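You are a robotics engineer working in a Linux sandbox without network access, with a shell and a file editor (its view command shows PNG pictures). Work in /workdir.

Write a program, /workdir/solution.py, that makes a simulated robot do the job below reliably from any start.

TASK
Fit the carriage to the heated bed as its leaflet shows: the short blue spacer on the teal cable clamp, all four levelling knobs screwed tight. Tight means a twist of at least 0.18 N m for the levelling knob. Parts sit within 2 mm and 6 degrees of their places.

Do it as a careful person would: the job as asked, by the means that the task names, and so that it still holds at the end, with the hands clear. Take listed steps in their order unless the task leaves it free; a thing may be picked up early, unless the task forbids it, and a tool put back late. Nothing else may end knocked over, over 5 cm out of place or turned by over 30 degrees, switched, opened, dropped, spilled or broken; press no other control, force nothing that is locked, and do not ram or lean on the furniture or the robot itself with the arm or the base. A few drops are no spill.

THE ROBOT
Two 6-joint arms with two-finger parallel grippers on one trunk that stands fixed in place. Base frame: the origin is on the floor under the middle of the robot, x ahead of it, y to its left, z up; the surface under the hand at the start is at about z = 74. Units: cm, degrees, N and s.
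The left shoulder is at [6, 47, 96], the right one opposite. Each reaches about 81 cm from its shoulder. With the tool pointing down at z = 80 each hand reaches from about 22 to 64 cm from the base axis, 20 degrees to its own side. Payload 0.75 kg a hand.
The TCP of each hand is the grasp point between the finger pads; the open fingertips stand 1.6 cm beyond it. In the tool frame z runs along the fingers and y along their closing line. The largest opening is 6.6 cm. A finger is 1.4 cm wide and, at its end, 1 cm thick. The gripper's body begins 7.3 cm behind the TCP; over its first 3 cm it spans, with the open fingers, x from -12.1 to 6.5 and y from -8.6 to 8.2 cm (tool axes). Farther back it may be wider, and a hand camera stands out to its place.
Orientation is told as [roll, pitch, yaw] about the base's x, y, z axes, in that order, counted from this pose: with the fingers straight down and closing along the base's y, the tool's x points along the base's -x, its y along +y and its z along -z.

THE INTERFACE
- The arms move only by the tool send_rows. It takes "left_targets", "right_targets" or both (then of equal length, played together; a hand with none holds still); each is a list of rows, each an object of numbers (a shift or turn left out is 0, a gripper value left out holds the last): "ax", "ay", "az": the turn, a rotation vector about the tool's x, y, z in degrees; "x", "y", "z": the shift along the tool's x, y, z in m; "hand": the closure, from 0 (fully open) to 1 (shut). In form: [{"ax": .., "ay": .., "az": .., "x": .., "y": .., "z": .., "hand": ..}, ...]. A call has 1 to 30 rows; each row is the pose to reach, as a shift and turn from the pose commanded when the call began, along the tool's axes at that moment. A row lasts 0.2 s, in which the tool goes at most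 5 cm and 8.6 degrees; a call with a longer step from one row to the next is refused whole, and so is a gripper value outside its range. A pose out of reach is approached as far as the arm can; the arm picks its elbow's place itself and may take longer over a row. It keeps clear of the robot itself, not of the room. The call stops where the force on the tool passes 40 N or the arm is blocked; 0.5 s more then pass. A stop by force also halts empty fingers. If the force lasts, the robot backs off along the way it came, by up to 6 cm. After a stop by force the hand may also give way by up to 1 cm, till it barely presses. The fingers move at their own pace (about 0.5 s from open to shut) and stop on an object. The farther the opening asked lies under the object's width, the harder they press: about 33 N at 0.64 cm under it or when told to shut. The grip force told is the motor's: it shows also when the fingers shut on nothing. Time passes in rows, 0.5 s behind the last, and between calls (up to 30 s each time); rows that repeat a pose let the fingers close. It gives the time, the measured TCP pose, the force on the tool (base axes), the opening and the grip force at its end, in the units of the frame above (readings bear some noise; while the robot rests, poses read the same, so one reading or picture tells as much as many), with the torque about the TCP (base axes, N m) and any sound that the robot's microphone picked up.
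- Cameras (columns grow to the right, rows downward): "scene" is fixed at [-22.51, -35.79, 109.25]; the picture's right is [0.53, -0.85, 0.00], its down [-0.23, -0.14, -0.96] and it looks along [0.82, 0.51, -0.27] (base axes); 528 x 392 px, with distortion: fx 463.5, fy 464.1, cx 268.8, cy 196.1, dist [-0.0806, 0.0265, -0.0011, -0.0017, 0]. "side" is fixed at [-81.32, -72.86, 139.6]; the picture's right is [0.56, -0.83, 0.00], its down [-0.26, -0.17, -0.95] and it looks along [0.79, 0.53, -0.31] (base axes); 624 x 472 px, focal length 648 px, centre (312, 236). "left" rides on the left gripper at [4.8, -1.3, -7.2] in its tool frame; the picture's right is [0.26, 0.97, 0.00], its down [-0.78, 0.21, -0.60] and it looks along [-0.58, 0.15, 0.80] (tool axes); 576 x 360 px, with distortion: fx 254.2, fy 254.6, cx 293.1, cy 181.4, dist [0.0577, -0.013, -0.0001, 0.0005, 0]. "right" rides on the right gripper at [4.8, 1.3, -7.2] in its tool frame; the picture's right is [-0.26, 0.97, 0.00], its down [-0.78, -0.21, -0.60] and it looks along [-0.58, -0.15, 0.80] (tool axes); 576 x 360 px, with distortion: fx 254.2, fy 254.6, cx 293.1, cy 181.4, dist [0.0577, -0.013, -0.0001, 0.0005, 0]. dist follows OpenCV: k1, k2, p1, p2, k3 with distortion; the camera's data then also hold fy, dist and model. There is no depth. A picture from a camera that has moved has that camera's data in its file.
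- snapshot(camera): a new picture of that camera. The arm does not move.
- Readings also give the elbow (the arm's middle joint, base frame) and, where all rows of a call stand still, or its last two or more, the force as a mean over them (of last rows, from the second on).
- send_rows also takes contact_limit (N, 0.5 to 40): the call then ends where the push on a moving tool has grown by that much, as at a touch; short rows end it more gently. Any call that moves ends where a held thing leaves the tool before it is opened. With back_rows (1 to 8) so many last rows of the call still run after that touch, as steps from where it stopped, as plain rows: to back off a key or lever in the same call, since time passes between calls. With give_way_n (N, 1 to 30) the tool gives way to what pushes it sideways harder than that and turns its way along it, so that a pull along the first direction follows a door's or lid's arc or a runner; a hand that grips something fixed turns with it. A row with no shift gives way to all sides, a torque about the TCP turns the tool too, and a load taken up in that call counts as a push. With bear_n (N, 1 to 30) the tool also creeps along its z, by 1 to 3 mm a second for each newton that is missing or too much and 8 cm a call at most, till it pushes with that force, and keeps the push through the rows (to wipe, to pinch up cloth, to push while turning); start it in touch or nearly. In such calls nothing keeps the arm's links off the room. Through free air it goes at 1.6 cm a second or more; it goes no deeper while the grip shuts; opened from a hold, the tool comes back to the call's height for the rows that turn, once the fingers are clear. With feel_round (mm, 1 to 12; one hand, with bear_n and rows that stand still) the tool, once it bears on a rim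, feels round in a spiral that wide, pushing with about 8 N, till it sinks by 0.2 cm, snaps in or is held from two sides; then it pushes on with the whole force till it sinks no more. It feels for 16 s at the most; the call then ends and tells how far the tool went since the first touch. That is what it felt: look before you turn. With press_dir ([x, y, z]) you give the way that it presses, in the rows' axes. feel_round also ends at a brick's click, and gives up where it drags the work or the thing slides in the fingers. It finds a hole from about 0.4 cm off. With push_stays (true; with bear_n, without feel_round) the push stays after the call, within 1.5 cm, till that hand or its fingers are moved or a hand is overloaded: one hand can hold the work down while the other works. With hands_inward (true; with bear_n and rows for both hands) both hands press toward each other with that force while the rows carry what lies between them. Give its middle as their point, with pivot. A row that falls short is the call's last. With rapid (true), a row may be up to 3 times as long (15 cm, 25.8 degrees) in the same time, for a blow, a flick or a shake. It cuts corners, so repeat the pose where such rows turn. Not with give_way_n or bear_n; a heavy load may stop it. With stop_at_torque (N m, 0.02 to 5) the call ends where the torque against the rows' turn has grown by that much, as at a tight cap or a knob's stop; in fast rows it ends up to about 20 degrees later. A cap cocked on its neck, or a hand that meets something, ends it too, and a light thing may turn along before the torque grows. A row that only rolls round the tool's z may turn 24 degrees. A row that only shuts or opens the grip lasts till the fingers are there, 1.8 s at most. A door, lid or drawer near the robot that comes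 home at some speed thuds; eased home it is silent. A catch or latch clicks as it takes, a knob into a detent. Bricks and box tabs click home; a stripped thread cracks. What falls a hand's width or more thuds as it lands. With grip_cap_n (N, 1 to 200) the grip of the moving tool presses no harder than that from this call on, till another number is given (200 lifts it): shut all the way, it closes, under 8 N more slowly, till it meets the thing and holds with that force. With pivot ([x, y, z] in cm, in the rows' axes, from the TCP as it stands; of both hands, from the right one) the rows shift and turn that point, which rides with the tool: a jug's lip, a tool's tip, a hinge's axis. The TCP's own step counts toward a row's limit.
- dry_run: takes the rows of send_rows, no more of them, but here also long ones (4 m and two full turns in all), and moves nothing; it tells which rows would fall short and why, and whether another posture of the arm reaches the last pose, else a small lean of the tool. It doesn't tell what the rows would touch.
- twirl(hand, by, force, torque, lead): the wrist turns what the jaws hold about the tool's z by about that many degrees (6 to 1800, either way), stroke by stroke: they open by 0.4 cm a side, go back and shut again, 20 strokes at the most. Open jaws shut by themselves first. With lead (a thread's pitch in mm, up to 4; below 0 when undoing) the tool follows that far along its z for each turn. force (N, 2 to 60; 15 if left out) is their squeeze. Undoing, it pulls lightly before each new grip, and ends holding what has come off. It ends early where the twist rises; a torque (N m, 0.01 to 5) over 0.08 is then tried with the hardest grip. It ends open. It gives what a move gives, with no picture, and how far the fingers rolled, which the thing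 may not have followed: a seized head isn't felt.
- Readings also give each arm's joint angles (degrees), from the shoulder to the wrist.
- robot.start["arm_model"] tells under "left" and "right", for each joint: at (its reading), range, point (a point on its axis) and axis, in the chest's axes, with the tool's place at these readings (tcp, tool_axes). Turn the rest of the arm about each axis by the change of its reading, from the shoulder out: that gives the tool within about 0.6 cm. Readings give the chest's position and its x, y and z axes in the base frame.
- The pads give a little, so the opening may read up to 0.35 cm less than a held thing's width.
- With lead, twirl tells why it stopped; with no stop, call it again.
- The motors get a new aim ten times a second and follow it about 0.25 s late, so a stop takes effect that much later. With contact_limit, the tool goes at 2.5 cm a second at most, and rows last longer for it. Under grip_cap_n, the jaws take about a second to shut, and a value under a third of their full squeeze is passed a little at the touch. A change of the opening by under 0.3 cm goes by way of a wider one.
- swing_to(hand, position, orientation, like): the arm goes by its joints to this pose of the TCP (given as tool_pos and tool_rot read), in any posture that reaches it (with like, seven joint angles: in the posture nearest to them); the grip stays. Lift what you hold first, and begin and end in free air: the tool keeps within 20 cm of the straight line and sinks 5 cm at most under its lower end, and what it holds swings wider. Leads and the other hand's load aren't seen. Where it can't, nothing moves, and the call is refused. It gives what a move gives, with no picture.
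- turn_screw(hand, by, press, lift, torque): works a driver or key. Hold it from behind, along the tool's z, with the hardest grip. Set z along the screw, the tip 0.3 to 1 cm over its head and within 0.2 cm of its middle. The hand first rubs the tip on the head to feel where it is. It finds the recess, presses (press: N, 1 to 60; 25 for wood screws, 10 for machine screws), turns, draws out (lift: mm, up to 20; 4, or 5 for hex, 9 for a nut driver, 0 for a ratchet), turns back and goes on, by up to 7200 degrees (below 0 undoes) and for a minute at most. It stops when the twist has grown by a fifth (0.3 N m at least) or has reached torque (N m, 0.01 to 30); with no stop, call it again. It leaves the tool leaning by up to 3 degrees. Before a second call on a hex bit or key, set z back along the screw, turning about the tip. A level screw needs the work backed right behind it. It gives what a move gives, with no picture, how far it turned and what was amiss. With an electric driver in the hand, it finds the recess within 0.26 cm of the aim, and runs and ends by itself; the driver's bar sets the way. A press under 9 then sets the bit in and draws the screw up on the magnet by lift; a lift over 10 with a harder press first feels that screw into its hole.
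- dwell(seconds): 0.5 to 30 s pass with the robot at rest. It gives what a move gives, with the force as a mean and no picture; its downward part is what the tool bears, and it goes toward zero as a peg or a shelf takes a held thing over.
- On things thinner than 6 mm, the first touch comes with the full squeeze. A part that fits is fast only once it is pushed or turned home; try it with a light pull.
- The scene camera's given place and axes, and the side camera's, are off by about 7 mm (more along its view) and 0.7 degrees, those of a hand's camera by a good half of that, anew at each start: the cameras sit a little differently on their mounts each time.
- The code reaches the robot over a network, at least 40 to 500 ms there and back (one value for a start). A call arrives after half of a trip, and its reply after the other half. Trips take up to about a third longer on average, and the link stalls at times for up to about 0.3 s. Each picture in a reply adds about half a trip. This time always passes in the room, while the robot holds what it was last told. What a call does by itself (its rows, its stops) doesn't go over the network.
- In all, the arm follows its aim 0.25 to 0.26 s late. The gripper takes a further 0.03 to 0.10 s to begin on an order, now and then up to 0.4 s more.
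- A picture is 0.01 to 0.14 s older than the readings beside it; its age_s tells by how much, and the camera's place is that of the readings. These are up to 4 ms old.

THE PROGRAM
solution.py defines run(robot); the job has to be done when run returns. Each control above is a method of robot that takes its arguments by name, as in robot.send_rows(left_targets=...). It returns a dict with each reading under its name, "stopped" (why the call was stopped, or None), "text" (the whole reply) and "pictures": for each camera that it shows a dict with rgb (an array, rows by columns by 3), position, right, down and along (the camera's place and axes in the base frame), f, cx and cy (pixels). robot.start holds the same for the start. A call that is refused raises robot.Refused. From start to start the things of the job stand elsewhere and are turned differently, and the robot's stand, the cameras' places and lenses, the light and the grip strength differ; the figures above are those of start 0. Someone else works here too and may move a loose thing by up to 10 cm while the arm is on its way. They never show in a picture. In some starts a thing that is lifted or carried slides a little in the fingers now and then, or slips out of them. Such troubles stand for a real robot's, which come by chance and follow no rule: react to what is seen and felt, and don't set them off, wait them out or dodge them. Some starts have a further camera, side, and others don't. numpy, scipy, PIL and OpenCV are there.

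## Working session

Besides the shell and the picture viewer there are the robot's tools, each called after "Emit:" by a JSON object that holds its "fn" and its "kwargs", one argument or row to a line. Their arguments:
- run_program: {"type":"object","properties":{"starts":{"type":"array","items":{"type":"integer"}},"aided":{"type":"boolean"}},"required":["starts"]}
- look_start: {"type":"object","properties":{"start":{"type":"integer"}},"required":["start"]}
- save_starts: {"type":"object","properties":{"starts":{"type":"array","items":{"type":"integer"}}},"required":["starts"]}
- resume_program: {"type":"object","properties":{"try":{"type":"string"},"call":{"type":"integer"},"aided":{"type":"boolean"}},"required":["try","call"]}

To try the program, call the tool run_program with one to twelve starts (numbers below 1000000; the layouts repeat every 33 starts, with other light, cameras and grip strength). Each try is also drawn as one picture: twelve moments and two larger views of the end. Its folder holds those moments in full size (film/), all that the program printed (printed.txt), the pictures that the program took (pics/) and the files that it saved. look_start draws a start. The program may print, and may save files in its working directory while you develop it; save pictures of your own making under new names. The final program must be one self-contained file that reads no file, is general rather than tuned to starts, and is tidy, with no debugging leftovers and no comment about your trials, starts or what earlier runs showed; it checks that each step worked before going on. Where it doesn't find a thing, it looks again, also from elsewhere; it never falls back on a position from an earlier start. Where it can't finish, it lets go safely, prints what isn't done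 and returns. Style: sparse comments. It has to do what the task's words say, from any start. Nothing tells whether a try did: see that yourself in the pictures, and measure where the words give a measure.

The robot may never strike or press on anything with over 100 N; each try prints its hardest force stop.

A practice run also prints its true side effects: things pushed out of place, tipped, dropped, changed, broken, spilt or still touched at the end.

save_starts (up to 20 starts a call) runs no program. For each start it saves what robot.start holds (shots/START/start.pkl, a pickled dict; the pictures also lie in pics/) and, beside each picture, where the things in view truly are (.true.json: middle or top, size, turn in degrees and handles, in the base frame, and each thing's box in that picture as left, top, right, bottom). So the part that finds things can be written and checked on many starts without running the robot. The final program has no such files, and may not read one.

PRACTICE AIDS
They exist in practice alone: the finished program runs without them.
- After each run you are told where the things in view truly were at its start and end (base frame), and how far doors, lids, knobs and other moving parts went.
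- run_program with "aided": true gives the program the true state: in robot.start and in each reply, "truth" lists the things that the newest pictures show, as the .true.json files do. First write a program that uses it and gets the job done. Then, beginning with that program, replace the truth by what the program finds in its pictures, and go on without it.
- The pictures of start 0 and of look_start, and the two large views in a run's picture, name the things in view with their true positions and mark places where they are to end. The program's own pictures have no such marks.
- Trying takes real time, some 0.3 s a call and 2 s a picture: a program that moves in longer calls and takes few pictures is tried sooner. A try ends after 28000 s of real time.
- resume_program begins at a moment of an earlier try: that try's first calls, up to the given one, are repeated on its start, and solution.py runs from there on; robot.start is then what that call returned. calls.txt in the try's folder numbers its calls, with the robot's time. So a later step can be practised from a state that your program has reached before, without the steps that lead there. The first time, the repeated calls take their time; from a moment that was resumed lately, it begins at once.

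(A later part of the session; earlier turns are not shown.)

```bash
cd /workdir && cat src/h_job.py; cat dev/main.py dev/note.py dev/fits.py
```

```text
# ---------------------------------------------------------------- the job

PITCH, KNOB_CAUGHT = 0.07, 2.64
FREE_RUN = (KNOB_CAUGHT - DECK) / PITCH * 360 - 600  # degrees that a knob surely spins freely
ROLL_LIMIT = 163
AMPLE_TWIST = 0.42  # as read, with the wrist's friction


def seated(kind, screw):
    return Thing(kind, pose(SCREWS[screw] + (kind.seat + kind.height / 2) * UP))


class Job(Bench):

    # ---- planning

    def stage(self):
        return STAGE + DECK * UP * len(of(CARRIAGE, self.fitted))

    def stance(self, arm, kind, held, foot, drop, reach, blocks):
        """Cost and bed-frame pose of the best way to stand a held part on a point of the bed."""
        places = np.array([ON_SCREWS @ pose(rotation=turn(UP, a)) for a in (0, 180)]
                          if kind is CARRIAGE else stances(kind, held, foot))
        tools = self.rig.bed @ places @ inverse(held)
        eyes = (places @ inverse(held) @ inverse(arm.hand))[:, :3, 3]
        costs = strain(arm, tools, reach) + norm(eyes[:, :2]) / 4 + 8 * ramp(eyes[:, 2] - places[:, 2, 3], 7, 3) ** 2
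        costs += (kind is KNOB and drop > 0) * 3 * ramp(wrist_roll(arm, tools), 0, -120)
        costs += squeeze(clearance(shifted(tools, -drop * UP), gripper_points(kind.opening), blocks))
        k = cheapest(arm, tools, costs)
        return (np.inf, None) if k is None else (costs[k], places[k])

    def destination(self, arm, kind, held, screws, blocks=()):
        """Cost, pose and screw for a held part; the screw is None where it has to be set down first."""
        if kind is CARRIAGE:
            return *self.stance(arm, kind, held, None, 0, WORK_REACH, blocks), 0
        lean = lean_of(held)
        cost, place = self.stance(arm, kind, held, self.stage(), 0, PICK_REACH, blocks)
        options = [(cost / 2 + 14 + max(-32 - lean, lean - 42, 0) / 3, place, None)]
        if kind is KNOB and abs(lean) < 6 and abs(held[0, 3]) < 0.3:
            held = pose(held[:3, 3], TOOL_DOWN)
        elif kind is KNOB or not -33 < lean < 36:
            screws = []
        for screw in screws:
            tip = SCREWS[screw] + SCREW_TOP * UP
            options.append((*self.stance(arm, kind, held, tip, SCREW_TOP - kind.seat, WORK_REACH, blocks), screw))
        return min(options, key=lambda option: option[0])

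    def plan(self, thing, screws):
        """Cost, arm and in-hand pose of the best way to pick a thing up."""
        kind, blocks = thing.kind, self.blocks(but=thing)
        tools, leans = grasps(thing)
        tools[:, 2, 3] -= self.height_error(thing, blocks)
        room = squeeze(clearance(tools, gripper_points(kind.opening), blocks)) + 1.5 * (np.arange(len(tools)) % 2)
        tools[:, 2, 3] += self.height_error(thing, blocks)
        best = (np.inf, None, None)
        for arm in self.rig.arms:
            costs = strain(arm, tools, PICK_REACH) + room + 2 * (arm is not self.working)
            for lean in sorted(set(leans), key=lambda lean: costs[leans == lean].min()):
                k = cheapest(arm, tools, np.where((leans == lean) & (costs < best[0]), costs, np.inf))
                if k is not None:
                    held = inverse(tools[k]) @ thing.pose
                    cost = costs[k] + self.destination(arm, kind, kind.squared(held), screws)[0]
                    best = min(best, (cost, arm, held), key=lambda option: option[0])
        return best

    def height_error(self, thing, blocks):
        """How far a thing that lies flat seems to be above what bears it."""
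        if thing.kind is CARRIAGE or 0.1 < thing.pose[2, 2] < 0.99:
            return 0
        foot = pose(thing.place - thing.kind.rise(thing.pose[:3, 2]) * UP)
        return np.clip(clearance(foot[None], np.zeros((1, 3)), blocks)[0] / 3, -1, 1)

    def choose(self, kind, screws):
        for lookouts in (LOOKOUTS, MORE_LOOKOUTS):
            if not of(kind, self.loose):
                self.mirages = []
                self.survey(lookouts, kind)
        options = []
        for thing in of(kind, self.loose):
            cost, arm, _ = self.plan(thing, screws)
            x, y, _ = carry(inverse(self.home), thing.place)
            options.append((min(cost, 60) + 40 * (x > 21.5) + np.hypot(x + 8, y + 3) / 6, arm, thing))
        if not options:
            raise Trouble(f"no {kind.name} was found")
        _, arm, thing = min(options, key=lambda option: option[0])
        return arm or self.nearer(thing.place), thing

    # ---- handling

    def pick(self, arm, thing, held):
        kind = thing.kind
        self.use(arm)
        self.travel(arm, shifted(thing.pose @ inverse(held), 4.5 * UP), gap=kind.opening, rest=0)
        arm.approach(shifted(thing.pose @ inverse(held), 2.4 * UP))
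        view = self.snap(arm)
        fit = kind.fit(view, inverse(view.camera), thing.pose, spread([0.4, 0.4, 0.25], 2))
        note("hover", kind.name, fit.pose[:3, 3] - thing.place, fit.hits, fit.share, "lean", lean_of(held), arm.side)  #D
        if fit.share < 0.45:
            thing.range = 20
            self.notice(view)
            raise Trouble(f"the {kind.name} is no longer there")
        thing.pose = fit.pose if kind is CARRIAGE else pose(fit.pose[:3, 3], thing.pose[:3, :3])
        goal = thing.pose @ inverse(held)
        for _ in range(3):
            miss = arm.approach(goal, 2.4, free=False)[:3]
            note("at", miss @ goal[:3, :3], felt(arm))  #D
            if (np.abs(miss @ goal[:3, :3]) < (0.17, 0.35, 0.25)).all():
                break
            arm.slack.learn(APPROACH_WAY, arm.aimed - arm.q, APPROACH_WAY * (miss[2] < 0.1))
        held = inverse(arm.tool) @ thing.pose
        held[1, 3] = 0
        arm.fingers(0)
        if not arm.holds(kind):
            raise Trouble(f"the {kind.name} wasn't caught ({arm.gap:.2f} cm)")
        self.loose.remove(thing)
        self.held, self.origin = Thing(kind, kind.squared(held)), (thing, arm.tool)
        arm.lift(4)
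        self.snap(arm)
        note("picked", held, self.held.pose, self.held.fit.hits, self.held.fit.share, felt(arm))  #D

    def fetch(self, kind, screws):
        """Gets a part into a hand that can fit it: the arm, the part's pose there, and its screw."""
        arm, thing = self.choose(kind, screws)
        for _ in range(4):
            self.inspect(arm, thing)
            cost, arm, held = self.plan(thing, screws)
            note("plan", kind.name, float(cost), arm and arm.side, held)  #D
            if arm is None:
                raise Trouble(f"there is no way to take hold of a {kind.name}")
            self.pick(arm, thing, held)
            cost, place, screw = self.destination(arm, kind, self.held.pose, screws, self.blocks())
            note("destination", float(cost), place, screw)  #D
            if place is None:
                raise Trouble(f"the {kind.name} can't be brought to the bed")
            if screw is not None:
                return arm, place, screw
            thing = self.set_down(arm, place)
            arm = self.plan(thing, screws)[1] or arm
        raise Trouble(f"no good hold on a {kind.name} was found")

    def tool_for(self, place):
        held = self.held.pose
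        if self.held.kind is KNOB and abs(lean_of(held)) < 6:
            held = pose(held[:3, 3], TOOL_DOWN)
        return self.rig.bed @ place @ inverse(held)

    def offset(self, arm, place):
        """How far the held thing is from a place: sideways, at the worst of its holes, and upward."""
        holes = SCREWS if self.held.kind is CARRIAGE else -self.held.kind.height / 2 * UP[None]
        miss = carry(inverse(self.rig.bed) @ arm.tool @ self.held.pose, holes) - carry(place, holes)
        note("   offset", miss.mean(0), norm(miss[:, :2]).max(), miss[:, 2] if len(miss) > 1 else "", "held", self.held.pose[:3, 3], lean_of(self.held.pose), self.held.fit.hits, self.held.fit.share, "bed", self.rig.fit.hits, self.rig.fit.share, "F", np.array(arm.reply[arm.side + "_contact_force"]), truth(self.held.kind.name, arm.tool[:3, 3]), truth("heated bed", arm.tool[:3, 3]))  #D
        return norm(miss[:, :2]).max(), miss[:, 2]

    def bring(self, arm, place):
        self.travel(arm, shifted(self.tool_for(place), 2.0 * UP))
        self.sight(arm)

    def align(self, arm, place, tolerance):
        """Holds the thing just over a place; gives its height there."""
        for attempt in range(6):
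            arm.approach(shifted(self.tool_for(place), HOVER * UP))
            self.sight(arm)
            aside, above = self.offset(arm, place)
            if aside < tolerance + 0.03 * attempt and np.abs(above - HOVER).max() < 0.3:
                return above.mean()
        raise Trouble(f"the {self.held.kind.name} couldn't be brought over its place")

    def let_go(self, arm):
        arm.ease()
        arm.fingers(min(arm.gap + 1.6, FULL_GAP))
        self.held = None
        arm.lift(3.5)

    def set_down(self, arm, place):
        thing = Thing(self.held.kind, pose(carry(self.rig.bed, place[:3, 3])))
        self.bring(arm, place)
        arm.sink(self.align(arm, place, 0.3) + 0.1)
        self.rig.loosen(0.05, 0.3)
        self.loose.append(thing)
        self.let_go(arm)
        return thing

    def put_back(self, arm):
        thing, tool = self.origin
        arm.lift(2.5)
        self.travel(arm, shifted(tool, 3.4 * UP))
        arm.approach(tool, 2.4, free=False)
        self.loose.append(thing)
        self.let_go(arm)

    def gone_on(self, arm, place, depth):
        self.rig.loosen(0.1, 0.5)
        self.sight(arm)
        aside, above = self.offset(arm, place)
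        return above.max() < -depth and aside < 0.35

    def lower(self, arm, place, push, depth):
        """Brings the held thing down over the screws' tips till it has gone on by `depth`."""
        self.bring(arm, place)
        for _ in range(3):
            arm.sink(self.align(arm, place, 0.1) + push)
            if self.gone_on(arm, place, depth):
                return
            arm.seek()
            if self.gone_on(arm, place, depth):
                return
            arm.lift(1.5)
        raise Trouble(f"the {self.held.kind.name} didn't go on")

    def shows(self, view, part):
        """Whether a picture shows a part in its seat."""
        fit = part.kind.fit(view, inverse(view.camera) @ self.rig.bed, part.pose, spread(0.2, 2))
        miss = fit.pose[:3, 3] - part.place
        note("confirm", view.on_bed, part.kind.name, miss, between(fit.pose[:3, 2], UP), fit.hits, fit.share, truth(part.kind.name, carry(self.rig.bed, part.place)), truth("heated bed", miss))  #D
        miss[2] -= 0 if part.tight else np.clip(miss[2], 0, KNOB_CAUGHT - DECK)
        return view.on_bed and fit.share > 0.45 and norm(miss) < 0.3 and between(fit.pose[:3, 2], UP) < 5

    def confirm(self, arm):
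        """Lists the part that was being fitted as fitted, if a picture shows it so."""
        part, self.pending = self.pending, None
        self.rig.loosen(0.1, 0.5)
        self.fitted.append(part)
        views = (self.look(arm, carry(self.rig.bed, part.place), aside, 6, 9) for aside in (0, 50, -50))
        if not (self.shows(self.snap(arm), part) or any(self.shows(view, part) for view in views)):
            self.fitted.remove(part)
        return part in self.fitted

    def free_screws(self, *kinds):
        taken = [t.place for t in self.fitted if t.kind in kinds]
        return [k for k, screw in enumerate(SCREWS) if all(norm((place - screw)[:2]) > 1 for place in taken)]

    # ---- the leaflet's steps

    def fit_spacer(self, kind):
        screws = [k for k in self.free_screws(TALL, SHORT) if (k == 0) == (kind is SHORT)]
        arm, place, screw = self.fetch(kind, screws)
        self.pending = seated(kind, screw)
        self.lower(arm, place, 0.8, 0.4)

    def fit_carriage(self, kind):
        arm, seat, _ = self.fetch(kind, [])
        self.pending = Thing(kind, seat)
        self.lower(arm, shifted(seat, (SCREW_TOP - SPACER_TOP) * UP), 0.95, 0.5)

    def fit_knob(self, kind):
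        slack = [t for t in of(KNOB, self.fitted) if not t.tight]
        if slack:
            arm, turned = self.retake(slack[0]), FREE_RUN
        else:
            arm, place, screw = self.fetch(kind, self.within_reach(self.free_screws(KNOB)))
            self.pending, turned = seated(kind, screw), 0
            self.lower(arm, place, 0.55, 0.12)
        self.origin = None
        self.tighten(arm, carry(self.rig.bed, self.pending.place), turned)
        self.pending.tight = True

    def retake(self, knob):
        """Grips a knob that is on its screw already."""
        self.within_reach([norm(SCREWS - knob.place).argmin()])
        arm = self.nearer(carry(self.rig.bed, knob.place))
        self.look(arm, carry(self.rig.bed, knob.place), 0, 6, 9)
        place = carry(self.rig.bed, knob.place) + 1.5 * UP
        goal = upright(place, arm.bearing(place))
        self.travel(arm, shifted(goal, 3.4 * UP), gap=KNOB.opening)
        arm.approach(goal, 2.4, free=False)
        arm.fingers(0)
        self.fitted.remove(knob)
        self.pending = knob
        return arm

    def tighten(self, arm, seat, turned):
        """Screws the held knob down, stroke by stroke, till it resists."""
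        arm.ease()
        while turned < 2 * FREE_RUN + 1200:
            start, late = arm.q[5], turned + arm.q[5] + ROLL_LIMIT > FREE_RUN
            ended = not arm.roll(arm.aimed[5] + ROLL_LIMIT, 12 if late else 23.5, 0.45 * late, stop_at_torque=0.13)
            turned += start - arm.q[5]
            note("stroke", float(turned), arm.twist, arm.tool[:3, 3] - seat, felt(arm), truth("knob", arm.tool[:3, 3]), truth("heated bed", arm.tool[:3, 3]))  #D
            if ended and self.firm(arm):
                return
            if arm.q[5] < 25 - ROLL_LIMIT:
                arm.ease(seat + (1.25 + max(0, KNOB_CAUGHT - DECK - turned * PITCH / 360)) * UP)
                arm.roll(arm.aimed[5] - ROLL_LIMIT, gap=KNOB.width + 0.9)
            if not arm.holds(KNOB):
                raise Trouble("the knob left the fingers")
        raise Trouble("a knob didn't get tight")

    def firm(self, arm):
        """Turns on in small steps, pressing the bed down; True once the twist is ample."""
        arm.ease()
        arm.roll(0, press=0.5)
        for _ in range(10):
            if arm.aimed[5] < -ROLL_LIMIT - 3 or not arm.roll(5) or not arm.holds(KNOB):
                break
            note("firm", arm.twist, arm.q[5], arm.aimed[5], felt(arm), truth("knob", arm.tool[:3, 3]), truth("heated bed", arm.tool[:3, 3]))  #D
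            if arm.twist > AMPLE_TWIST:
                return True
        arm.ease()
        return False

    # ---- shifting the bed

    def served(self, shifts, screws):
        """For each shift of the bed, which screws one upright hand can reach, along with the stage."""
        def reaches(arm, point, limit):
            return arm.chain.stretch(upright(carry(self.rig.bed, point + 4.5 * UP), 0) + moves) < limit

        moves = np.zeros((len(shifts), 4, 4))
        moves[:, :3, 3] = shifts
        borne = [carry(inverse(self.home), carry(self.rig.bed, SCREWS[k]) + shifts)[:, 0] > -13 for k in screws]
        return np.transpose([on & np.any([reaches(arm, SCREWS[k], WORK_REACH - 0.4) & reaches(arm, STAGE, PICK_REACH - 0.7)
                                          for arm in self.rig.arms], 0) for k, on in zip(screws, borne)])

    def within_reach(self, screws):
        """The screws whose knobs can be fitted now; slides the bed where there are none."""
        for _ in range(3):
            now = self.served(np.zeros((1, 3)), screws)[0]
            if now.any():
                return [k for k, served in zip(screws, now) if served]
            places = carry(self.home, grid(np.arange(-11.5, 1, 0.5), np.arange(-9, 4.1, 0.5), [0]))
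            shifts = (places - self.rig.bed[:3, 3]) * (1, 1, 0)
            doubt = grid((-0.9, 0.9), (-0.9, 0.9), [0])
            count = np.all([self.served(shifts + d, screws) for d in doubt], 0).sum(1)
            costs = norm(shifts) - 30 * (count > 0) - 3 * count
            for thing in self.loose:
                costs += 8 * (np.abs(thing.place - places)[:, :2].max(1) < PLATE_HALF + 2.3)
            self.slide(shifted(self.rig.bed, shifts[costs.argmin()]))
        raise Trouble("a screw is out of reach")

    def slide(self, goal):
        """Slides the bed over the board by the carriage's belt block."""
        carriage = of(CARRIAGE, self.fitted)[0]
        tools = grasps(Thing(CARRIAGE, self.rig.bed @ carriage.pose))[0][::2]
        ends = goal @ inverse(self.rig.bed) @ tools
        room = squeeze(clearance(tools, gripper_points(CARRIAGE.opening), self.blocks(but=carriage)))
        options = []
        for arm in self.rig.arms:
            costs = strain(arm, tools, PICK_REACH - 0.5) + strain(arm, ends, PICK_REACH - 0.5) + room
            k = cheapest(arm, tools, costs)
            if k is not None:
                options.append((costs[k], arm, inverse(self.rig.bed) @ tools[k]))
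        if not options:
            raise Trouble("the bed can't be shifted")
        _, arm, grasp = min(options, key=lambda option: option[0])
        note("slide", goal[:3, 3] - self.rig.bed[:3, 3], arm.side, grasp)  #D
        self.use(arm)
        self.travel(arm, shifted(self.rig.bed @ grasp, 3.5 * UP), gap=CARRIAGE.opening)
        self.sight(arm)
        arm.approach(self.rig.bed @ grasp, 2.4, free=False)
        arm.fingers(0)
        if not arm.holds(CARRIAGE):
            raise Trouble("the belt block wasn't caught")
        grasp = inverse(self.rig.bed) @ arm.tool
        arm.move(goal @ grasp, step=0.5)
        moved = arm.tool @ inverse(grasp)
        self.rig.bed = pose((*moved[:2, 3], goal[2, 3]), turn(UP, heading(moved[:, 0]) - heading(goal[:, 0])) @ goal[:3, :3])
        self.rig.loosen(0.4, 2)
        arm.ease()
        arm.fingers(CARRIAGE.opening)
        arm.lift(4)
        self.sight(arm)
        note("slid", self.rig.bed[:3, 3] - goal[:3, 3], truth("heated bed", goal[:3, 3]))  #D

    # ---- the whole

    def recover(self):
        """Frees the hand after a mishap and takes stock of the bed."""
        arm = self.working
        if self.held and self.origin and arm.holds(self.held.kind):
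            self.put_back(arm)
        else:
            self.let_go(arm)
        self.rig.loosen(0.3, 1)
        if not self.look(arm, self.rig.bed[:3, 3], 0, 9, 13).on_bed:
            self.find_bed(arm)
        if self.pending:
            self.confirm(arm)

    def work(self):
        steps = ((TALL, self.fit_spacer), (SHORT, self.fit_spacer),
                 (CARRIAGE, self.fit_carriage), (KNOB, self.fit_knob))
        for kind, step in steps:
            mishaps = 0
            while sum(t.tight for t in of(kind, self.fitted)) < COUNTS[kind]:
                checkpoint(self, kind.name)  #D
                try:
                    step(kind)
                    self.let_go(self.working)
                    if not self.confirm(self.working):
                        raise Trouble(f"a {kind.name} isn't in its place")
                    mishaps = 0
                except Trouble as trouble:
                    note("TROUBLE", trouble)  #D
                    mishaps += 1
                    if mishaps > 5:
                        raise
                    self.recover()
        away = difference(self.rig.bed, self.home)
        if norm(away[:2]) > 2.5 or abs(away[5]) > 12 * DEG:
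            self.slide(self.home)
        self.park(self.working)
def run(robot):
    import os,json,traceback
    cfg=json.load(open('/workdir/dev/resume.json')) if robot.start['t']>0 else None
    robot=Log(robot,cfg['call'] if cfg else 0); job=Job(robot)
    try:
        if cfg: restore(job,'/workdir/runs/%s/cp_%04d.pkl'%(cfg['try'],cfg['call']))
        else: job.calibrate(); job.survey(LOOKOUTS)
        job.work(); note('DONE'); print('DONE')
    except Exception as e: note('FAILED',traceback.format_exc()); print('FAILED',repr(e))
    note('cpu',time.process_time())
import pickle, time, sys
np.set_printoptions(suppress=True,precision=2,linewidth=250)
LOG=None
class Log:
    def __init__(s,robot,n=0):
        global LOG; LOG=s
        s.r=robot; s.start=robot.start; s.Refused=robot.Refused; s.f=open('log.pkl','wb'); s.notes=open('notes.txt','w'); s.n=n; s.t=0; s.truth=[]; s.put('start',{},robot.start)
    def put(s,n,kw,r):
        s.t=r.get('t',s.t); s.last=r
        if r.get('truth'): s.truth=r['truth']
        pickle.dump((n,kw,r),s.f); s.f.flush()
    def __getattr__(s,n):
        if n=="fits": raise AttributeError(n)
        def f(**kw):
            r=getattr(s.r,n)(**kw); s.n+=1; s.put(n,kw,r); return r
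        return f
def fmt(x):
    if isinstance(x,float): return '%.2f'%x
    if isinstance(x,np.ndarray) and x.shape==(4,4): return '<%s z%s y%.0f>'%(x[:3,3].round(2),x[:3,2].round(2),heading(x[:3,0]))
    return str(x)
def note(*a):
    print('%4d %4.0f'%(LOG.n,LOG.t) if LOG else '',*map(fmt,a),flush=True,file=LOG.notes if LOG else sys.stdout)
def truth(name,near):
    ts=[t for t in (LOG.truth if LOG else []) if name in t['name'] and 'kit' not in t['name'] and 'leaflet' not in t['name']]
    if not ts: return ''
    t=min(ts,key=lambda t:norm(np.array(t['centre'])[:2]-near[:2]))
    return 'TRUE %s y%.0f t%.0f'%(t['centre'],t['yaw'],t['tilt'])
def felt(a):
    r=a.reply; s=a.side
    return 'F%s T%s gap%.2f %s'%(r[s+'_contact_force'],r[s+'_wrist_torque'],a.gap,[x for x in r['text'].split('\n') if not x.startswith(('left_','right_','chest','t:')) and 'allow a turn' not in x] and [x[:95] for x in r['text'].split('\n') if x.startswith(('the ','stopped','sound','heard')) or not x.startswith(('left','right','chest','t:'))] or '')
def checkpoint(job,tag):
    if LOG is None: return
    robots=[a.robot for a in job.rig.arms]
    state=dict(arms=[{k:v for k,v in vars(a).items() if k not in('robot','reply')} for a in job.rig.arms],rig={k:getattr(job.rig,k) for k in('bed','doubt','prior')},
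      job={k:v for k,v in vars(job).items() if k not in('rig','loose','fitted','held','working','origin','pending')},
      loose=[(t.kind.name,t.pose,vars(t).get('range')) for t in job.loose],fitted=[(t.kind.name,t.pose) for t in job.fitted],working=job.working and job.working.side)
    for a in state['arms']: a['chain']=vars(a['chain']); a['slack']=vars(a['slack'])
    pickle.dump(state,open('cp_%04d.pkl'%LOG.n,'wb')); note('CHECKPOINT',tag)
def restore(job,path):
    st=pickle.load(open(path,'rb')); kinds={k.name:k for k in(TALL,SHORT,KNOB,CARRIAGE)}
    for a,d in zip(job.rig.arms,st['arms']):
        vars(a.chain).update(d.pop('chain')); vars(a.slack).update(d.pop('slack')); vars(a).update(d)
    vars(job.rig).update(st['rig']); vars(job).update(st['job'])
    job.loose=[Thing(kinds[n],T) for n,T,r in st['loose']]
    for t,(n,T,r) in zip(job.loose,st['loose']): t.range=r
    job.fitted=[Thing(kinds[n],T) for n,T in st['fitted']]
    for t in job.fitted: t.tight=True
    job.working=st['working'] and getattr(job.rig,st['working'])
    if any(t.kind is CARRIAGE for t in job.fitted): job.rig.model=assembled_model()
def spy(Fit):
    plain=Fit.__init__
    def init(s,view,frame,model,guess,doubt,reaches):
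        plain(s,view,frame,model,guess,doubt,reaches)
        if LOG is None: return
        if not hasattr(LOG,'fits'): LOG.fits=open('fits.pkl','wb')
        f=sys._getframe(1); who=[]
        while f and len(who)<7: who.append(f.f_code.co_name); f=f.f_back
        import zlib
        pickle.dump(dict(n=LOG.n,who=who,name=getattr(getattr(model,'__self__',None),'name',getattr(model,'__qualname__','')),frame=frame,guess=guess,doubt=doubt,reaches=reaches,pose=s.pose,hits=s.hits,share=s.share,
           marks=[np.float32(m) for m in s.marks],mask=zlib.compress(np.packbits(view.free>0).tobytes()),gains=view.arm.gains,hand=view.arm.hand,camera=view.camera,gap=view.gap,side=view.arm.side),LOG.fits); LOG.fits.flush()
    Fit.__init__=init
spy(Fit)
import sys,zlib,types; sys.path.insert(0,'/workdir/dev')
from sol import *
from ana import load
class Run:
    def __init__(s,name):
        s.name=name; L=load('/workdir/runs/'+name); s.F=[]
        f=open('/workdir/runs/%s/fits.pkl'%name,'rb')
        while 1:
            try: s.F.append(pickle.load(f))
            except EOFError: break
        first=int(open('/workdir/runs/%s/notes.txt'%name).read().split()[0]) if L[0][2]['t']>0 else 0
        s.pics={i+first:r['pictures'][kw['camera']] for i,(n,kw,r) in enumerate(L) if n=='snapshot'}
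        s.truth={i+first:r.get('truth') for i,(n,kw,r) in enumerate(L) if n=='snapshot'}
    def at(s,n,who=None): return [f for f in s.F if f['n']==n and (who is None or who in f['who'])]
    def view(s,f):
        v=View(s.pics[f['n']],f['gains']); v.free=np.float32(np.unpackbits(np.frombuffer(zlib.decompress(f['mask']),np.uint8)).reshape(360,576))
        v.camera=f['camera']; v.gap=f['gap']; v.arm=types.SimpleNamespace(hand=f['hand'],gains=f['gains'],side=f['side']); return v
def draw(v,T,marks,text='',scale=2,crop=None,gamma=0.75):
    im=np.uint8(255*(np.clip(v.rgb,0,255)/255)**gamma)[:,:,::-1]; im=cv2.resize(im,None,fx=scale,fy=scale,interpolation=cv2.INTER_CUBIC).copy()
    m=cv2.resize(np.uint8(v.free),None,fx=scale,fy=scale,interpolation=0); cv2.drawContours(im,cv2.findContours(m,cv2.RETR_LIST,1)[0],-1,(0,255,255),1)
    pts,found,normal,good=marks
    if len(pts):
      uv=v.project(carry(T,pts)); e=np.abs(((found-uv)*normal).sum(1))
      for u,g,x in zip(uv,good,e): cv2.circle(im,tuple(np.int32((u+.5)*scale)),2,(0,255,0) if g and x<1 else (255,0,255) if g else (255,80,0),-1)
    if crop:
        x,y=np.int32(v.project(T[:3,3])*scale); r=crop*scale; im=cv2.copyMakeBorder(im,r,r,r,r,0)[y:y+2*r,x:x+2*r].copy()
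    cv2.putText(im,text,(5,24),0,.8,(255,255,255),2); return im
def sheet(ims,cols,out,scale=1):
    ims=ims+[ims[0]*0]*(-len(ims)%cols); im=np.vstack([np.hstack(ims[i:i+cols]) for i in range(0,len(ims),cols)])
    cv2.imwrite('/workdir/tmp/'+out,cv2.resize(im,None,fx=scale,fy=scale,interpolation=cv2.INTER_AREA))
if __name__=='__main__':
    who=sys.argv[1]; ims=[]
    for a in sys.argv[2:]:
        name,ns=a.split(':'); R=Run(name)
        for n in map(int,ns.split(',')):
            fs=R.at(n,who); f=fs[0] if who=='refine' else max(fs,key=lambda f:f['share'])
            ims.append(draw(R.view(f),f['frame']@f['pose'],f['marks'],'%s %d %d %.2f'%(name[4:],n,f['hits'],f['share']),*((2,None) if who=='refine' else (4,60))))
    sheet(ims,*((2,'fits.png',.7) if who=='refine' else (3,'fits.png',1)))
```

View /workdir/start0/pics/000_scene.png

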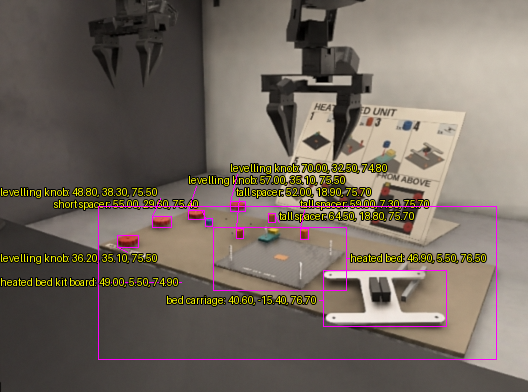

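```bash
cd /workdir && ls runs | tail -20 && cat dev/s.sh dev/n.sh && W=200 bash dev/s.sh 020_start25 300 700 | cut -c1-230 | head -150
```

```text
012_start0
013_start0
014_start0
015_start1
015_start2
015_start3
015_start4
016_start1
017_start0
017_start1
017_start25
017_start7
018_start7
019_start7
020_start0
020_start1
020_start10
020_start2
020_start25
020_start7
#!/bin/bash
# short view: s.sh RUN [from] [to]
bash /workdir/dev/n.sh $1 | awk -v a=${2:-0} -v b=${3:-99999} '$1+0>=a && $1+0<=b && $1 ~ /^[0-9]+$/' | grep -v " loose \| cal \|carriage? " | sed 's/ held \[\([^]]*\)\]/ h[\1]/; s/stopped in row [0-9]* ([a-z]* hand)://; s/; the commanded pose is[a-z ]*//g; s/ y-*[0-9]* t0//g' | cut -c1-${W:-200}
#!/bin/bash
# compact view of notes
f=/workdir/runs/$1/notes.txt; [ -f $f ] || f=/workdir/runs/$1/printed.txt
sed 's/\. / /g; s/\.\]/]/g; s/  */ /g; s/\[ /[/g; s/ \]/]/g; s/TRUE/T/g; s/, /,/g; s/\b0\.\([0-9]\)/.\1/g; s/tall spacer/tall/g; s/levelling knob/knob/g; s/,76.5\] y\(-*[0-9]*\) t0/]\1/' $f
 305 690 CHECKPOINT knob
 310 702 inspect knob <[35.16 23.9 75.4] z[0 .01 1] y13> [1 1 1 1 1] T [35.3,23.6,75.5]
 310 702 plan knob 1.79 left <[-0 0 1.22] z[0 0 -1] y60>
 313 710 hover knob [-.04 -.01 -.03] 103 .99 lean -.00 left
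 314 714 at [-.11 -.13 -.06] F[-.6,-.8,4.3] T[.17,.19,-.04] gap5.55 
 317 718 picked <[.11 0 1.28] z[0 -0 -1] y60> <[.09 -.01 1.21] z[.02 0 -1] y180> 66 .85 F[.1,.5,-5.8] T[-.21,-.17,.03] gap3.78 
 317 718 destination 1.80 <[-6 7.2 3.6] z[0 0 1] y70> 3
 322 730 offset [.07 .04 .51] .08 h[.15 -.02 1.12] .38 69 .88 bed 49 .88 F [1.6 -1.8 3.4] T [35.6,7.7,79.3] y-110 t3 T [42.0,.4]-90
 324 733 offset [0 -.03 -.14] .03 h[.19 -.01 1.09] .86 68 .88 bed 46 .92 F [-.9 4.4 13.7] T [35.5,7.7,78.7] T [41.9,.5]-90
 326 738 stroke 283.10 .03 [.03 .23 1.64] F[1.7,-2.3,-.1] T[-.28,.23,.03] gap3.76 T [35.7,7.8,78.7] T [42.0,.5]-91
 329 748 stroke 608.29 -.02 [.15 0 1.79] F[-1.9,1.9,-.3] T[-.29,-.05,-.02] gap3.76 T [35.6,7.7,78.6] T [42.0,.5]-90
 332 759 stroke 933.74 .00 [.2 -.07 1.82] F[4.2,-3.5,-.5] T[-.29,.25,.0] gap3.70 T [35.6,7.7,78.5] T [42.0,.5]-90
 335 769 stroke 1259.16 .00 [.13 -.04 1.79] F[-2.2,4.6,-.2] T[-.54,.23,.0] gap3.69 T [35.6,7.6,78.5] T [42.0,.4]-90
 338 778 stroke 1584.38 .01 [.09 -.03 1.7] F[1.7,-.4,1.1] T[-.29,.18,.01] gap3.73 T [35.6,7.7,78.4] T [42.0,.5]-90
 341 794 stroke 1909.60 .07 [.16 -.05 1.65] F[-.4,.1,.9] T[-.24,.5,.07] gap3.79 T [35.6,7.6,78.3] T [42.0,.4]-90
 344 808 stroke 2234.63 .14 [.16 -.08 1.56] F[-2.5,2.4,3.7] T[-.3,.36,.14] gap3.79 T [35.7,7.6,78.2] T [42.1,.4]-90
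 347 816 STOPPED F[-1.5,1.4,.2] T[-.09,-.38,-.19] gap3.72 [' the torque grew by the amount asked']
 347 816 stroke 2250.74 -.19 [.14 .03 1.56] F[-1.5,1.4,.2] T[-.09,-.38,-.19] gap3.72 [' the torque grew by the amount asked'] T [35.7,7.6,78.2] T [42.1,.4]-90
 350 819 firm .19 144.11 141.71 F[-1.2,.6,10.0] T[.38,.35,.19] gap3.70 T [35.7,7.6,78.2] T [42.1,.4]-90
 351 820 firm .32 139.69 136.71 F[-7.3,8.3,6.0] T[-.14,.33,.32] gap3.70 T [35.7,7.6,78.2] T [42.1,.3]-90
 352 821 firm .37 134.81 131.71 F[-5.3,5.9,7.1] T[.06,.61,.37] gap3.68 T [35.7,7.6,78.2] T [42.1,.3]-90
 353 822 firm .34 129.77 126.71 F[-4.6,3.4,6.6] T[.06,.41,.34] gap3.68 T [35.7,7.6,78.2] T [42.1,.3]-90
 354 823 firm .38 125.01 121.70 F[-1.2,-.6,6.5] T[.27,.56,.38] gap3.68 T [35.7,7.6,78.2] T [42.1,.3]-90
 355 824 firm .39 120.05 116.70 F[-2.2,-1.0,7.9] T[.31,.48,.39] gap3.68 T [35.8,7.6,78.2] T [42.1,.3]-90
 356 826 firm .44 115.17 111.70 F[-8.2,7.3,5.1] T[.05,.18,.44] gap3.68 T [35.8,7.5,78.2] T [42.1,.3]-90
 360 830 confirm True knob [.03 -.02 .1] .83 101 .97 T [35.8,7.5,78.2] T [42.1,.3]-90
 360 830 CHECKPOINT knob
 365 842 inspect knob <[53.4 33.13 75.42] z[-0 .01 1] y-1> [.99 .98 .99 .99 .99] T [53.6,32.8,75.5]
 365 842 plan knob 3.44 left <[-0 -0 1.22] z[0 0 -1] y60>
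 368 850 hover knob [-.03 .03 .06] 104 1.00 lean -.00 left
 369 855 at [-.27 -.54 .39] F[-1.6,.5,6.2] T[.05,.15,-.03] gap5.56 
 370 859 at [-.12 -.35 .38] F[-.1,.9,6.1] T[.02,.19,-.01] gap5.57 
 371 864 at [-.11 -.34 .37] F[-1.5,.7,3.2] T[.09,.22,-.06] gap5.58 
 374 868 picked <[.11 0 .85] z[-0 -.01 -1] y60> <[.09 -.03 .8] z[.01 0 -1] y180> 73 .94 F[1.0,.7,-4.8] T[-.06,-.31,.0] gap3.80 
 374 868 destination 3.47 <[6 7.2 3.6] z[0 0 1] y60> 0
 379 880 offset [-.04 -.05 .07] .06 h[.2 -.03 .74] 3.63 72 .92 bed 70 .99 F [-8 8.4 1.1] T [47.7,7.5,78.9] y126 t4 T [42.1,.3]-90
 381 884 offset [.18 -.02 .34] .18 h[.2 -.03 .74] 3.72 71 .91 bed 65 1.00 F [-3.7 4 2.5] T [48.0,7.6,79.1] y126 t5 T [42.1,.3]-90
 383 888 offset [.04 .13 .44] .13 h[.2 -.03 .74] 3.73 71 .91 bed 67 1.00 F [-3.7 2.8 2.2] T [47.8,7.7,79.2] y126 t5 T [42.1,.3]-90
 385 890 offset [0 -.09 -.02] .09 h[.25 -.03 .7] 1.70 70 .90 bed 67 .97 F [3.8 -3 9.6] T [47.8,7.5,78.7] y126 t3 T [42.2,.4]-90
 387 909 reset [.01 -.09 .16 -.01 -.16 -.09] F[.5,.4,6.3] T[.2,.32,-.05] gap3.75 
 388 909 offset [.03 -.04 -.11] .05 h[.28 -.01 .49] .94 68 .93 bed 62 .95 F [.5 .4 6.3] T [47.8,8.0,78.7] T [42.2,.7]-90
 391 914 offset [-.03 -.03 -.09] .04 h[.35 -.01 .48] 1.43 62 .86 bed 61 1.00 F [-3.4 3 11.4] T [47.7,8.1,78.7] T [42.2,.8]-89
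 393 918 sight first 6 .09
 393 918 offset [-.23 -.42 .13] .48 h[.35 -.01 .47] .95 65 .90 bed 70 1.00 F [5.8 -4.5 14.7] T [47.7,8.0,78.9] y132 t1 T [42.4,1.1]-89
 395 922 offset [-.02 -.04 -.08] .04 h[.38 -.01 .47] 1.36 64 .89 bed 62 1.00 F [8.6 -7.3 13.2] T [47.9,8.5,78.7] T [42.4,1.2]-89
 397 925 sight first 20 .30
 397 925 offset [-.4 -.95 -.19] 1.03 h[.37 -.01 .48] .77 66 .92 bed 70 .97 F [2.9 -.9 4.6] T [47.7,8.4,78.6] T [42.7,2.0]-89
 399 929 offset [-.25 -.11 .13] .27 h[.38 -.01 .48] .82 64 .89 bed 59 .91 F [-12.2 10.2 6.6] T [47.9,9.5,78.9] T [42.8,2.3]-88
 401 933 offset [-.03 -.04 0] .05 h[.38 -.02 .47] .94 65 .90 bed 61 .98 F [2 -1.2 3.3] T [48.2,9.6,78.7] y135 t1 T [42.8,2.3]-88
 401 933 TROUBLE the knob couldn't be brought over its place
 411 956 confirm True knob [0 0 0] .00 0 .00 T [35.9,9.3,78.2] T [42.7,2.5]-87
 413 959 confirm True knob [0 0 0] .00 0 .00 T [35.9,9.3,78.2] T [42.7,2.5]-87
 415 964 confirm True knob [0 0 0] .00 0 .00 T [35.9,9.3,78.2] T [42.7,2.5]-87
 418 971 confirm True knob [0 0 0] .00 0 .00 T [35.9,9.3,78.2] T [42.7,2.5]-87
 418 971 CHECKPOINT knob
 424 987 inspect knob <[53.27 33.43 75.45] z[0 .01 1] y10> [.99 .99 .99 .99 1] T [53.5,33.2,75.5]
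 424 987 plan knob 1.61 left <[0 -0 1.22] z[0 0 -1] y60>
 427 996 hover knob [.01 .02 .01] 103 .99 lean -.00 left
 428 1000 at [-.15 -.04 .14] F[-2.2,1.3,3.6] T[.13,.24,-.04] gap5.57 
 431 1004 picked <[.16 0 1.08] z[-0 -0 -1] y60> <[.11 -.01 1.12] z[.02 0 -1] y180> 70 .93 F[-.6,.2,-5.7] T[-.11,-.31,.07] gap3.67 
 431 1004 destination 1.64 <[6 7.2 3.6] z[0 0 1] y40> 0
 436 1016 offset [-.19 -.01 .28] .19 h[.16 -.01 1.06] .30 69 .92 bed 58 1.00 F [-.6 .4 3.2] T [47.7,9.9,79.1] T [42.7,2.5]-87
 438 1020 offset [-.03 -.15 .43] .15 h[.16 -.01 1.06] .25 70 .93 bed 59 1.00 F [1.7 -.7 2.6] T [47.9,9.8,79.2] y117 t1 T [42.7,2.5]-87
 440 1024 offset [-.01 .13 .33] .13 h[.16 -.01 1.06] .22 69 .92 bed 56 .98 F [3.4 -2.7 2.5] T [47.9,10.1,79.2] y117 t1 T [42.7,2.5]-87
 442 1026 offset [-0 -.02 -.15] .02 h[.16 -.01 1.05] .65 70 .93 bed 56 .98 F [-5.2 5.1 6.8] T [47.9,10.0,78.7] T [42.7,2.5]-87
 444 1031 stroke 243.73 .04 [.24 .25 1.55] F[-1.7,3.1,-.6] T[-.24,.01,.04] gap3.71 T [48.2,10.2,78.6] T [42.9,2.8]-88
 447 1042 stroke 568.84 .02 [.34 .14 1.62] F[-2.6,4.6,-.7] T[-.45,-.22,.02] gap3.68 T [48.1,10.2,78.6] T [42.8,2.8]-88
 450 1052 stroke 894.20 .03 [.25 .08 1.71] F[-2.5,2.2,1.0] T[-.1,-.13,.03] gap3.75 T [47.9,10.1,78.5] T [42.6,2.7]-88
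 453 1062 stroke 1219.63 .01 [.2 .12 1.54] F[.1,.3,-.4] T[-.36,-.15,.01] gap3.79 T [47.9,10.2,78.4] T [42.6,2.7]-88
 456 1072 stroke 1544.78 .07 [.19 .21 1.55] F[-6.6,6.2,.4] T[.1,-.07,.07] gap3.78 T [47.9,10.3,78.4] T [42.6,2.8]-88
 459 1088 stroke 1870.00 .07 [.32 .01 1.32] F[-5.7,5.8,.4] T[-.53,-.17,.07] gap3.71 T [48.0,10.1,78.3] T [42.7,2.7]-88
 462 1102 stroke 2195.19 .04 [.35 .01 1.38] F[-1.0,1.1,-.7] T[-.49,.11,.04] gap3.68 T [48.0,10.1,78.2] T [42.6,2.7]-88
 465 1112 STOPPED F[-6.0,5.3,-.2] T[-.19,-.33,-.14] gap3.71 [' the torque grew by the amount asked']
 465 1112 stroke 2242.98 -.14 [.07 -.08 1.6] F[-6.0,5.3,-.2] T[-.19,-.33,-.14] gap3.71 [' the torque grew by the amount asked'] T [48.0,10.1,78.2] T [42.6,2.7]-88
 468 1115 firm .22 111.93 109.98 F[-1.8,.5,-3.0] T[.1,.15,.22] gap3.71 T [48.1,9.9,78.3] T [42.6,2.6]-89
 469 1116 firm .21 106.92 104.98 F[4.9,-6.0,-1.5] T[.38,.48,.21] gap3.71 T [48.1,9.9,78.3] T [42.6,2.6]-89
 470 1117 firm .23 101.98 99.98 F[-2.6,.8,-2.9] T[.3,.31,.23] gap3.71 T [48.1,9.8,78.3] T [42.6,2.5]-89
 471 1118 firm .26 97.19 94.98 F[2.6,-3.3,-1.3] T[.54,.5,.26] gap3.71 T [48.1,9.8,78.3] T [42.6,2.5]-89
 472 1119 firm .35 92.23 89.98 F[3.4,-3.9,-2.6] T[.45,.51,.35] gap3.71 T [48.1,9.6,78.3] T [42.5,2.4]-90
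 473 1120 firm .44 87.43 84.98 F[-7.8,4.4,-5.8] T[-.22,-.22,.44] gap3.71 T [48.2,9.5,78.5] y10 t1 T [42.5,2.4,76.6] y-91 t1
 477 1125 confirm True knob [.08 -.13 .05] .58 101 .97 T [48.3,9.5,78.2] T [42.6,2.3]-91
 477 1125 CHECKPOINT knob
 482 1137 inspect knob <[26.91 17.74 74.83] z[-.18 0 .98] y37> [.97 .98 .86 .93 .97] T [27.1,17.5,74.9] y134 t11
 482 1137 plan knob 16.39 left <[.39 0 1.53] z[.17 -0 -.98] y30>
 486 1149 hover knob [.01 -.05 .02] 103 .99 lean -10.00 left
 487 1154 at [-.04 -.31 -.41] F[-.3,.8,4.2] T[.18,.22,.03] gap5.61 
 488 1158 at [-.11 -.34 -.38] F[.7,-.7,3.2] T[.24,.19,.02] gap5.61 
 489 1162 at [-.05 -.28 -.43] F[1.0,-.1,2.8] T[.2,.21,-.06] gap5.61 
 492 1166 picked <[.44 0 1.95] z[.17 -.01 -.99] y32> <[.57 .01 1.87] z[.1 0 -.99] y180> 74 .90 F[1.6,1.7,-6.2] T[-.24,-.16,.05] gap3.68 
 492 1166 destination 14.34 <[-4.9 0 2.95] z[0 0 1] y180> None
 497 1179 offset [.35 .09 .88] .37 h[.58 .01 1.82] -4.58 76 .94 bed 98 .78 F [2.2 -1.8 3.1] T [37.6,2.5,79.1] y-75 t6 T [42.6,2.3]-91
 499 1183 offset [.07 .07 .6] .10 h[.58 0 1.82] -4.89 78 .95 bed 89 .77 F [-.4 .7 2.6] T [37.3,2.5,78.8] y-75 t6 T [42.6,2.3]-91
 511 1213 inspect knob <[37.13 2.63 78.25] z[-0 .01 1] y32> [.93 .93 .94 .94 .92] T [37.3,2.4,78.2]
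 511 1213 plan knob 5.78 right <[-0 0 1.22] z[0 0 -1] y150>
 514 1221 hover knob [-.03 -.01 .02] 101 .97 lean -.00 right
 515 1226 at [-0 .01 -.2] F[2.5,3.5,3.0] T[-.28,.12,.04] gap5.54 
 518 1230 picked <[0 0 1.42] z[0 .01 -1] y150> <[-.08 .01 1.34] z[.01 0 -1] y180> 73 .97 F[-.9,-2.8,-5.6] T[.3,-.11,.02] gap3.68 
 518 1230 destination 2.19 <[-6 -7.2 3.6] z[0 0 1] y180> 2
 523 1242 offset [-.07 .05 .55] .09 h[-.04 .03 1.3] -.02 69 .92 bed 118 .75 F [-.6 -1.1 2.9] T [35.9,-4.7,79.4] T [42.6,2.3]-91
 525 1245 offset [.09 -.05 -.15] .10 h[-.02 .04 1.29] -.12 71 .96 bed 97 .73 F [1 -1.7 11.1] T [36.1,-4.7,78.7] T [42.6,2.4]-91
 527 1248 stroke -35.23 .04 [.09 -0 1.8] F[-.3,2.0,-2.6] T[-.43,.04,.04] gap3.68 T [36.1,-4.6,78.7] T [42.6,2.4]-91
 528 1250 stroke -107.62 .01 [.05 -0 1.78] F[-1.0,-.1,-1.4] T[-.05,-.43,.01] gap3.68 T [36.1,-4.6,78.6] T [42.6,2.4]-91
 529 1252 stroke -251.90 .05 [.01 -.02 1.77] F[2.3,1.7,-4.0] T[-.26,.22,.05] gap3.68 T [36.1,-4.7,78.6] T [42.7,2.3]-92
 530 1253 stroke -301.45 .12 [.05 -.03 1.75] F[-2.2,-.4,-2.2] T[-.27,-.45,.12] gap3.68 T [36.1,-4.7,78.6] T [42.7,2.3]-92
 531 1254 stroke -301.49 .12 [.07 -.04 1.74] F[1.0,5.7,.1] T[-.61,-.47,.12] gap3.68 T [36.1,-4.7,78.6] T [42.7,2.3]-92
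 532 1256 stroke -301.70 .08 [.08 -.04 1.71] F[5.1,10.0,3.8] T[-.71,-.32,.08] gap3.68 T [36.1,-4.7,78.6] T [42.7,2.3]-92
 533 1257 stroke -301.64 .08 [.1 -.05 1.71] F[.9,7.4,.8] T[-.57,-.58,.08] gap3.68 T [36.1,-4.8,78.6] T [42.7,2.3]-92
 534 1258 stroke -301.71 .09 [.12 -.07 1.71] F[-2.3,2.0,.2] T[-.33,-.63,.09] gap3.68 T [36.1,-4.8,78.6] T [42.7,2.2]-92
 535 1259 stroke -301.62 .05 [.14 -.11 1.76] F[.9,8.4,1.0] T[-.61,-.6,.05] gap3.69 T [36.1,-4.8,78.7] T [42.7,2.2]-92
 536 1260 stroke -301.61 .08 [.16 -.14 1.76] F[.4,7.2,.4] T[-.53,-.65,.08] gap3.69 T [36.2,-4.8,78.7] T [42.7,2.2]-91
 537 1261 stroke -301.61 .08 [.17 -.18 1.66] F[.7,7.6,.9] T[-.51,-.7,.08] gap3.71 T [36.2,-4.9,78.6] T [42.7,2.2]-91
 538 1262 stroke -301.68 .06 [.2 -.21 1.66] F[-.2,8.4,1.0] T[-.55,-.74,.06] gap3.71 T [36.2,-4.9,78.6] T [42.7,2.2]-91
 539 1263 stroke -286.59 -.02 [.75 -.61 1.66] F[-.7,2.6,-1.2] T[-.1,.03,-.02] gap3.71 T [36.7,-5.3,78.6] T [43.0,2.0]-89
 540 1264 stroke -301.15 .08 [.77 -.62 1.66] F[1.9,5.4,.2] T[-.63,-.64,.08] gap3.71 T [36.7,-5.3,78.6] T [43.0,1.9]-89
 541 1266 stroke -301.47 .10 [.8 -.64 1.68] F[1.6,7.5,.5] T[-.63,-.54,.1] gap3.71 T [36.8,-5.3,78.6] T [43.1,1.9]-89
 542 1267 stroke -301.64 .12 [.8 -.67 1.67] F[3.8,8.3,.1] T[-.66,-.48,.12] gap3.71 T [36.8,-5.4,78.6] T [43.1,1.9]-89
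 543 1268 stroke -301.46 .10 [.82 -.72 1.63] F[3.4,10.7,.5] T[-.6,-.4,.1] gap3.75 T [36.8,-5.4,78.6] T [43.0,1.9]-89
 544 1269 stroke -301.46 .11 [.83 -.75 1.64] F[3.9,11.1,2.6] T[-.66,-.3,.11] gap3.76 T [36.8,-5.4,78.6] T [43.0,1.9]-89
 545 1270 stroke -301.54 .09 [.84 -.76 1.63] F[3.3,10.9,2.9] T[-.63,-.31,.09] gap3.76 T [36.8,-5.4,78.6] T [43.1,1.9]-89
 546 1271 stroke -301.64 .12 [.86 -.77 1.61] F[4.1,12.6,1.8] T[-.6,-.25,.12] gap3.73 T [36.8,-5.4,78.6] T [43.1,1.9]-89
 547 1272 stroke -301.69 .10 [.87 -.78 1.59] F[4.3,14.0,3.3] T[-.62,-.21,.1] gap3.73 T [36.8,-5.4,78.6] T [43.1,1.9]-89
 548 1273 stroke -301.70 .03 [.87 -.8 1.57] F[-1.4,8.4,-.3] T[-.29,-.64,.03] gap3.73 T [36.8,-5.5,78.6] T [43.1,1.8]-89
 549 1274 stroke -301.71 .15 [.91 -.89 1.54] F[3.4,13.2,1.4] T[-.56,-.27,.15] gap3.73 T [36.8,-5.5,78.6] T [43.1,1.8]-89
 550 1275 stroke -301.69 .12 [.93 -.97 1.56] F[3.6,15.9,2.3] T[-.53,-.22,.12] gap3.73 T [36.9,-5.6,78.6] T [43.0,1.8]-88
 551 1277 stroke -301.67 .15 [.95 -1.02 1.54] F[3.8,14.3,2.3] T[-.53,-.29,.15] gap3.74 T [36.9,-5.7,78.6] T [43.0,1.7]-88
 552 1278 stroke -301.77 .13 [.97 -1.1 1.51] F[4.4,15.7,2.7] T[-.54,-.22,.13] gap3.74 T [36.9,-5.7,78.6] T [43.0,1.7]-88
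 553 1279 stroke -301.75 .10 [.98 -1.16 1.51] F[2.6,14.5,1.9] T[-.47,-.25,.1] gap3.74 T [36.9,-5.8,78.6] T [43.0,1.6]-88
 554 1280 stroke -301.69 .12 [1 -1.25 1.51] F[3.2,13.8,2.5] T[-.49,-.24,.12] gap3.74 T [36.9,-5.9,78.6] T [43.0,1.6]-87
 555 1281 stroke -301.69 .15 [1.04 -1.3 1.51] F[2.4,16.3,2.9] T[-.54,-.15,.15] gap3.78 T [36.9,-5.9,78.6] T [43.0,1.6]-87
 556 1282 stroke -301.75 .09 [1.07 -1.34 1.49] F[2.0,15.2,3.9] T[-.51,-.23,.09] gap3.78 T [36.9,-6.0,78.6] T [43.0,1.5]-87
 557 1283 stroke -301.67 .03 [1.08 -1.4 1.46] F[.0,10.3,1.0] T[-.16,-.6,.03] gap3.78 T [37.0,-6.1,78.6] T [43.0,1.5]-87
 558 1284 stroke -301.60 .13 [1.15 -1.54 1.44] F[2.6,15.8,3.0] T[-.46,-.19,.13] gap3.78 T [37.0,-6.2,78.6] T [43.0,1.4]-87
 559 1285 stroke -301.60 .07 [1.16 -1.6 1.43] F[1.8,14.3,2.1] T[-.25,-.39,.07] gap3.78 T [37.1,-6.2,78.6] T [43.0,1.4]-86
 560 1286 stroke -301.71 .01 [1.56 -2 1.42] F[-.3,9.1,1.8] T[-.09,-.45,.01] gap3.79 T [37.5,-6.7,78.6] T [43.2,1.1]-85
 561 1288 stroke -301.73 .14 [1.57 -2.03 1.41] F[5.6,15.9,2.8] T[-.53,-.07,.14] gap3.79 T [37.5,-6.7,78.6] T [43.2,1.1]-85
 562 1289 stroke -301.73 .11 [1.59 -2.12 1.41] F[4.8,15.3,3.0] T[-.44,-.16,.11] gap3.79 T [37.5,-6.7,78.6] T [43.2,1.0]-84
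 563 1290 stroke -301.62 .10 [1.6 -2.17 1.4] F[3.5,13.8,2.8] T[-.43,-.16,.1] gap3.79 T [37.5,-6.8,78.6] T [43.2,1.0]-84
 564 1291 stroke -301.74 .17 [1.62 -2.19 1.39] F[3.8,16.6,2.8] T[-.51,-.07,.17] gap3.79 T [37.5,-6.8,78.6] T [43.2,1.0]-84
 565 1292 stroke -301.64 .15 [1.65 -2.31 1.38] F[4.3,17.2,3.7] T[-.53,-.07,.15] gap3.79 T [37.5,-6.9,78.6] T [43.1,.9]-84
 566 1293 stroke -301.67 .17 [1.66 -2.35 1.37] F[3.8,16.2,2.8] T[-.49,-.07,.17] gap3.79 T [37.5,-7.0,78.6] T [43.1,.9]-84
 567 1294 stroke -301.71 .06 [1.76 -2.58 1.39] F[1.0,11.1,2.4] T[-.08,-.43,.06] gap3.79 T [37.7,-7.2,78.6] T [43.1,.7]-83
 568 1295 stroke -301.72 .17 [1.8 -2.67 1.34] F[5.3,16.0,2.7] T[-.45,.02,.17] gap3.79 T [37.7,-7.3,78.6] T [43.1,.7]-83
 569 1296 stroke -301.68 .14 [1.83 -2.76 1.33] F[4.1,16.3,4.2] T[-.43,-.11,.14] gap3.79 T [37.7,-7.4,78.6] T [43.1,.6]-82
 570 1298 stroke -301.73 .20 [1.84 -2.78 1.32] F[4.7,15.4,3.0] T[-.37,-.02,.2] gap3.79 T [37.7,-7.4,78.6] T [43.1,.6]-82
 571 1298 stroke -301.53 .18 [1.85 -2.88 1.31] F[2.7,14.6,4.7] T[-.39,-.04,.18] gap3.79 T [37.7,-7.5,78.6] T [43.1,.5]-82
 572 1300 stroke -301.82 .18 [1.86 -2.91 1.3] F[3.2,17.2,5.1] T[-.4,-.02,.18] gap3.79 T [37.7,-7.5,78.6] T [43.1,.5]-82
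 573 1301 stroke -301.68 .19 [1.9 -3.03 1.27] F[4.3,16.5,4.7] T[-.34,-.05,.19] gap3.79 T [37.8,-7.6,78.6] T [43.0,.4]-82
 574 1302 stroke -301.62 .16 [1.94 -3.11 1.25] F[4.1,18.1,4.5] T[-.35,.01,.16] gap3.79 T [37.8,-7.7,78.6] T [43.0,.4]-81
 575 1303 stroke -301.53 .23 [1.93 -3.21 1.25] F[3.9,16.3,4.3] T[-.36,.12,.23] gap3.79 T [37.8,-7.8,78.6] T [43.0,.3]-81
 576 1304 stroke -301.59 .13 [1.93 -3.29 1.25] F[2.5,15.6,5.3] T[-.27,-.1,.13] gap3.78 T [37.8,-7.9,78.6] T [43.0,.2]-81
```

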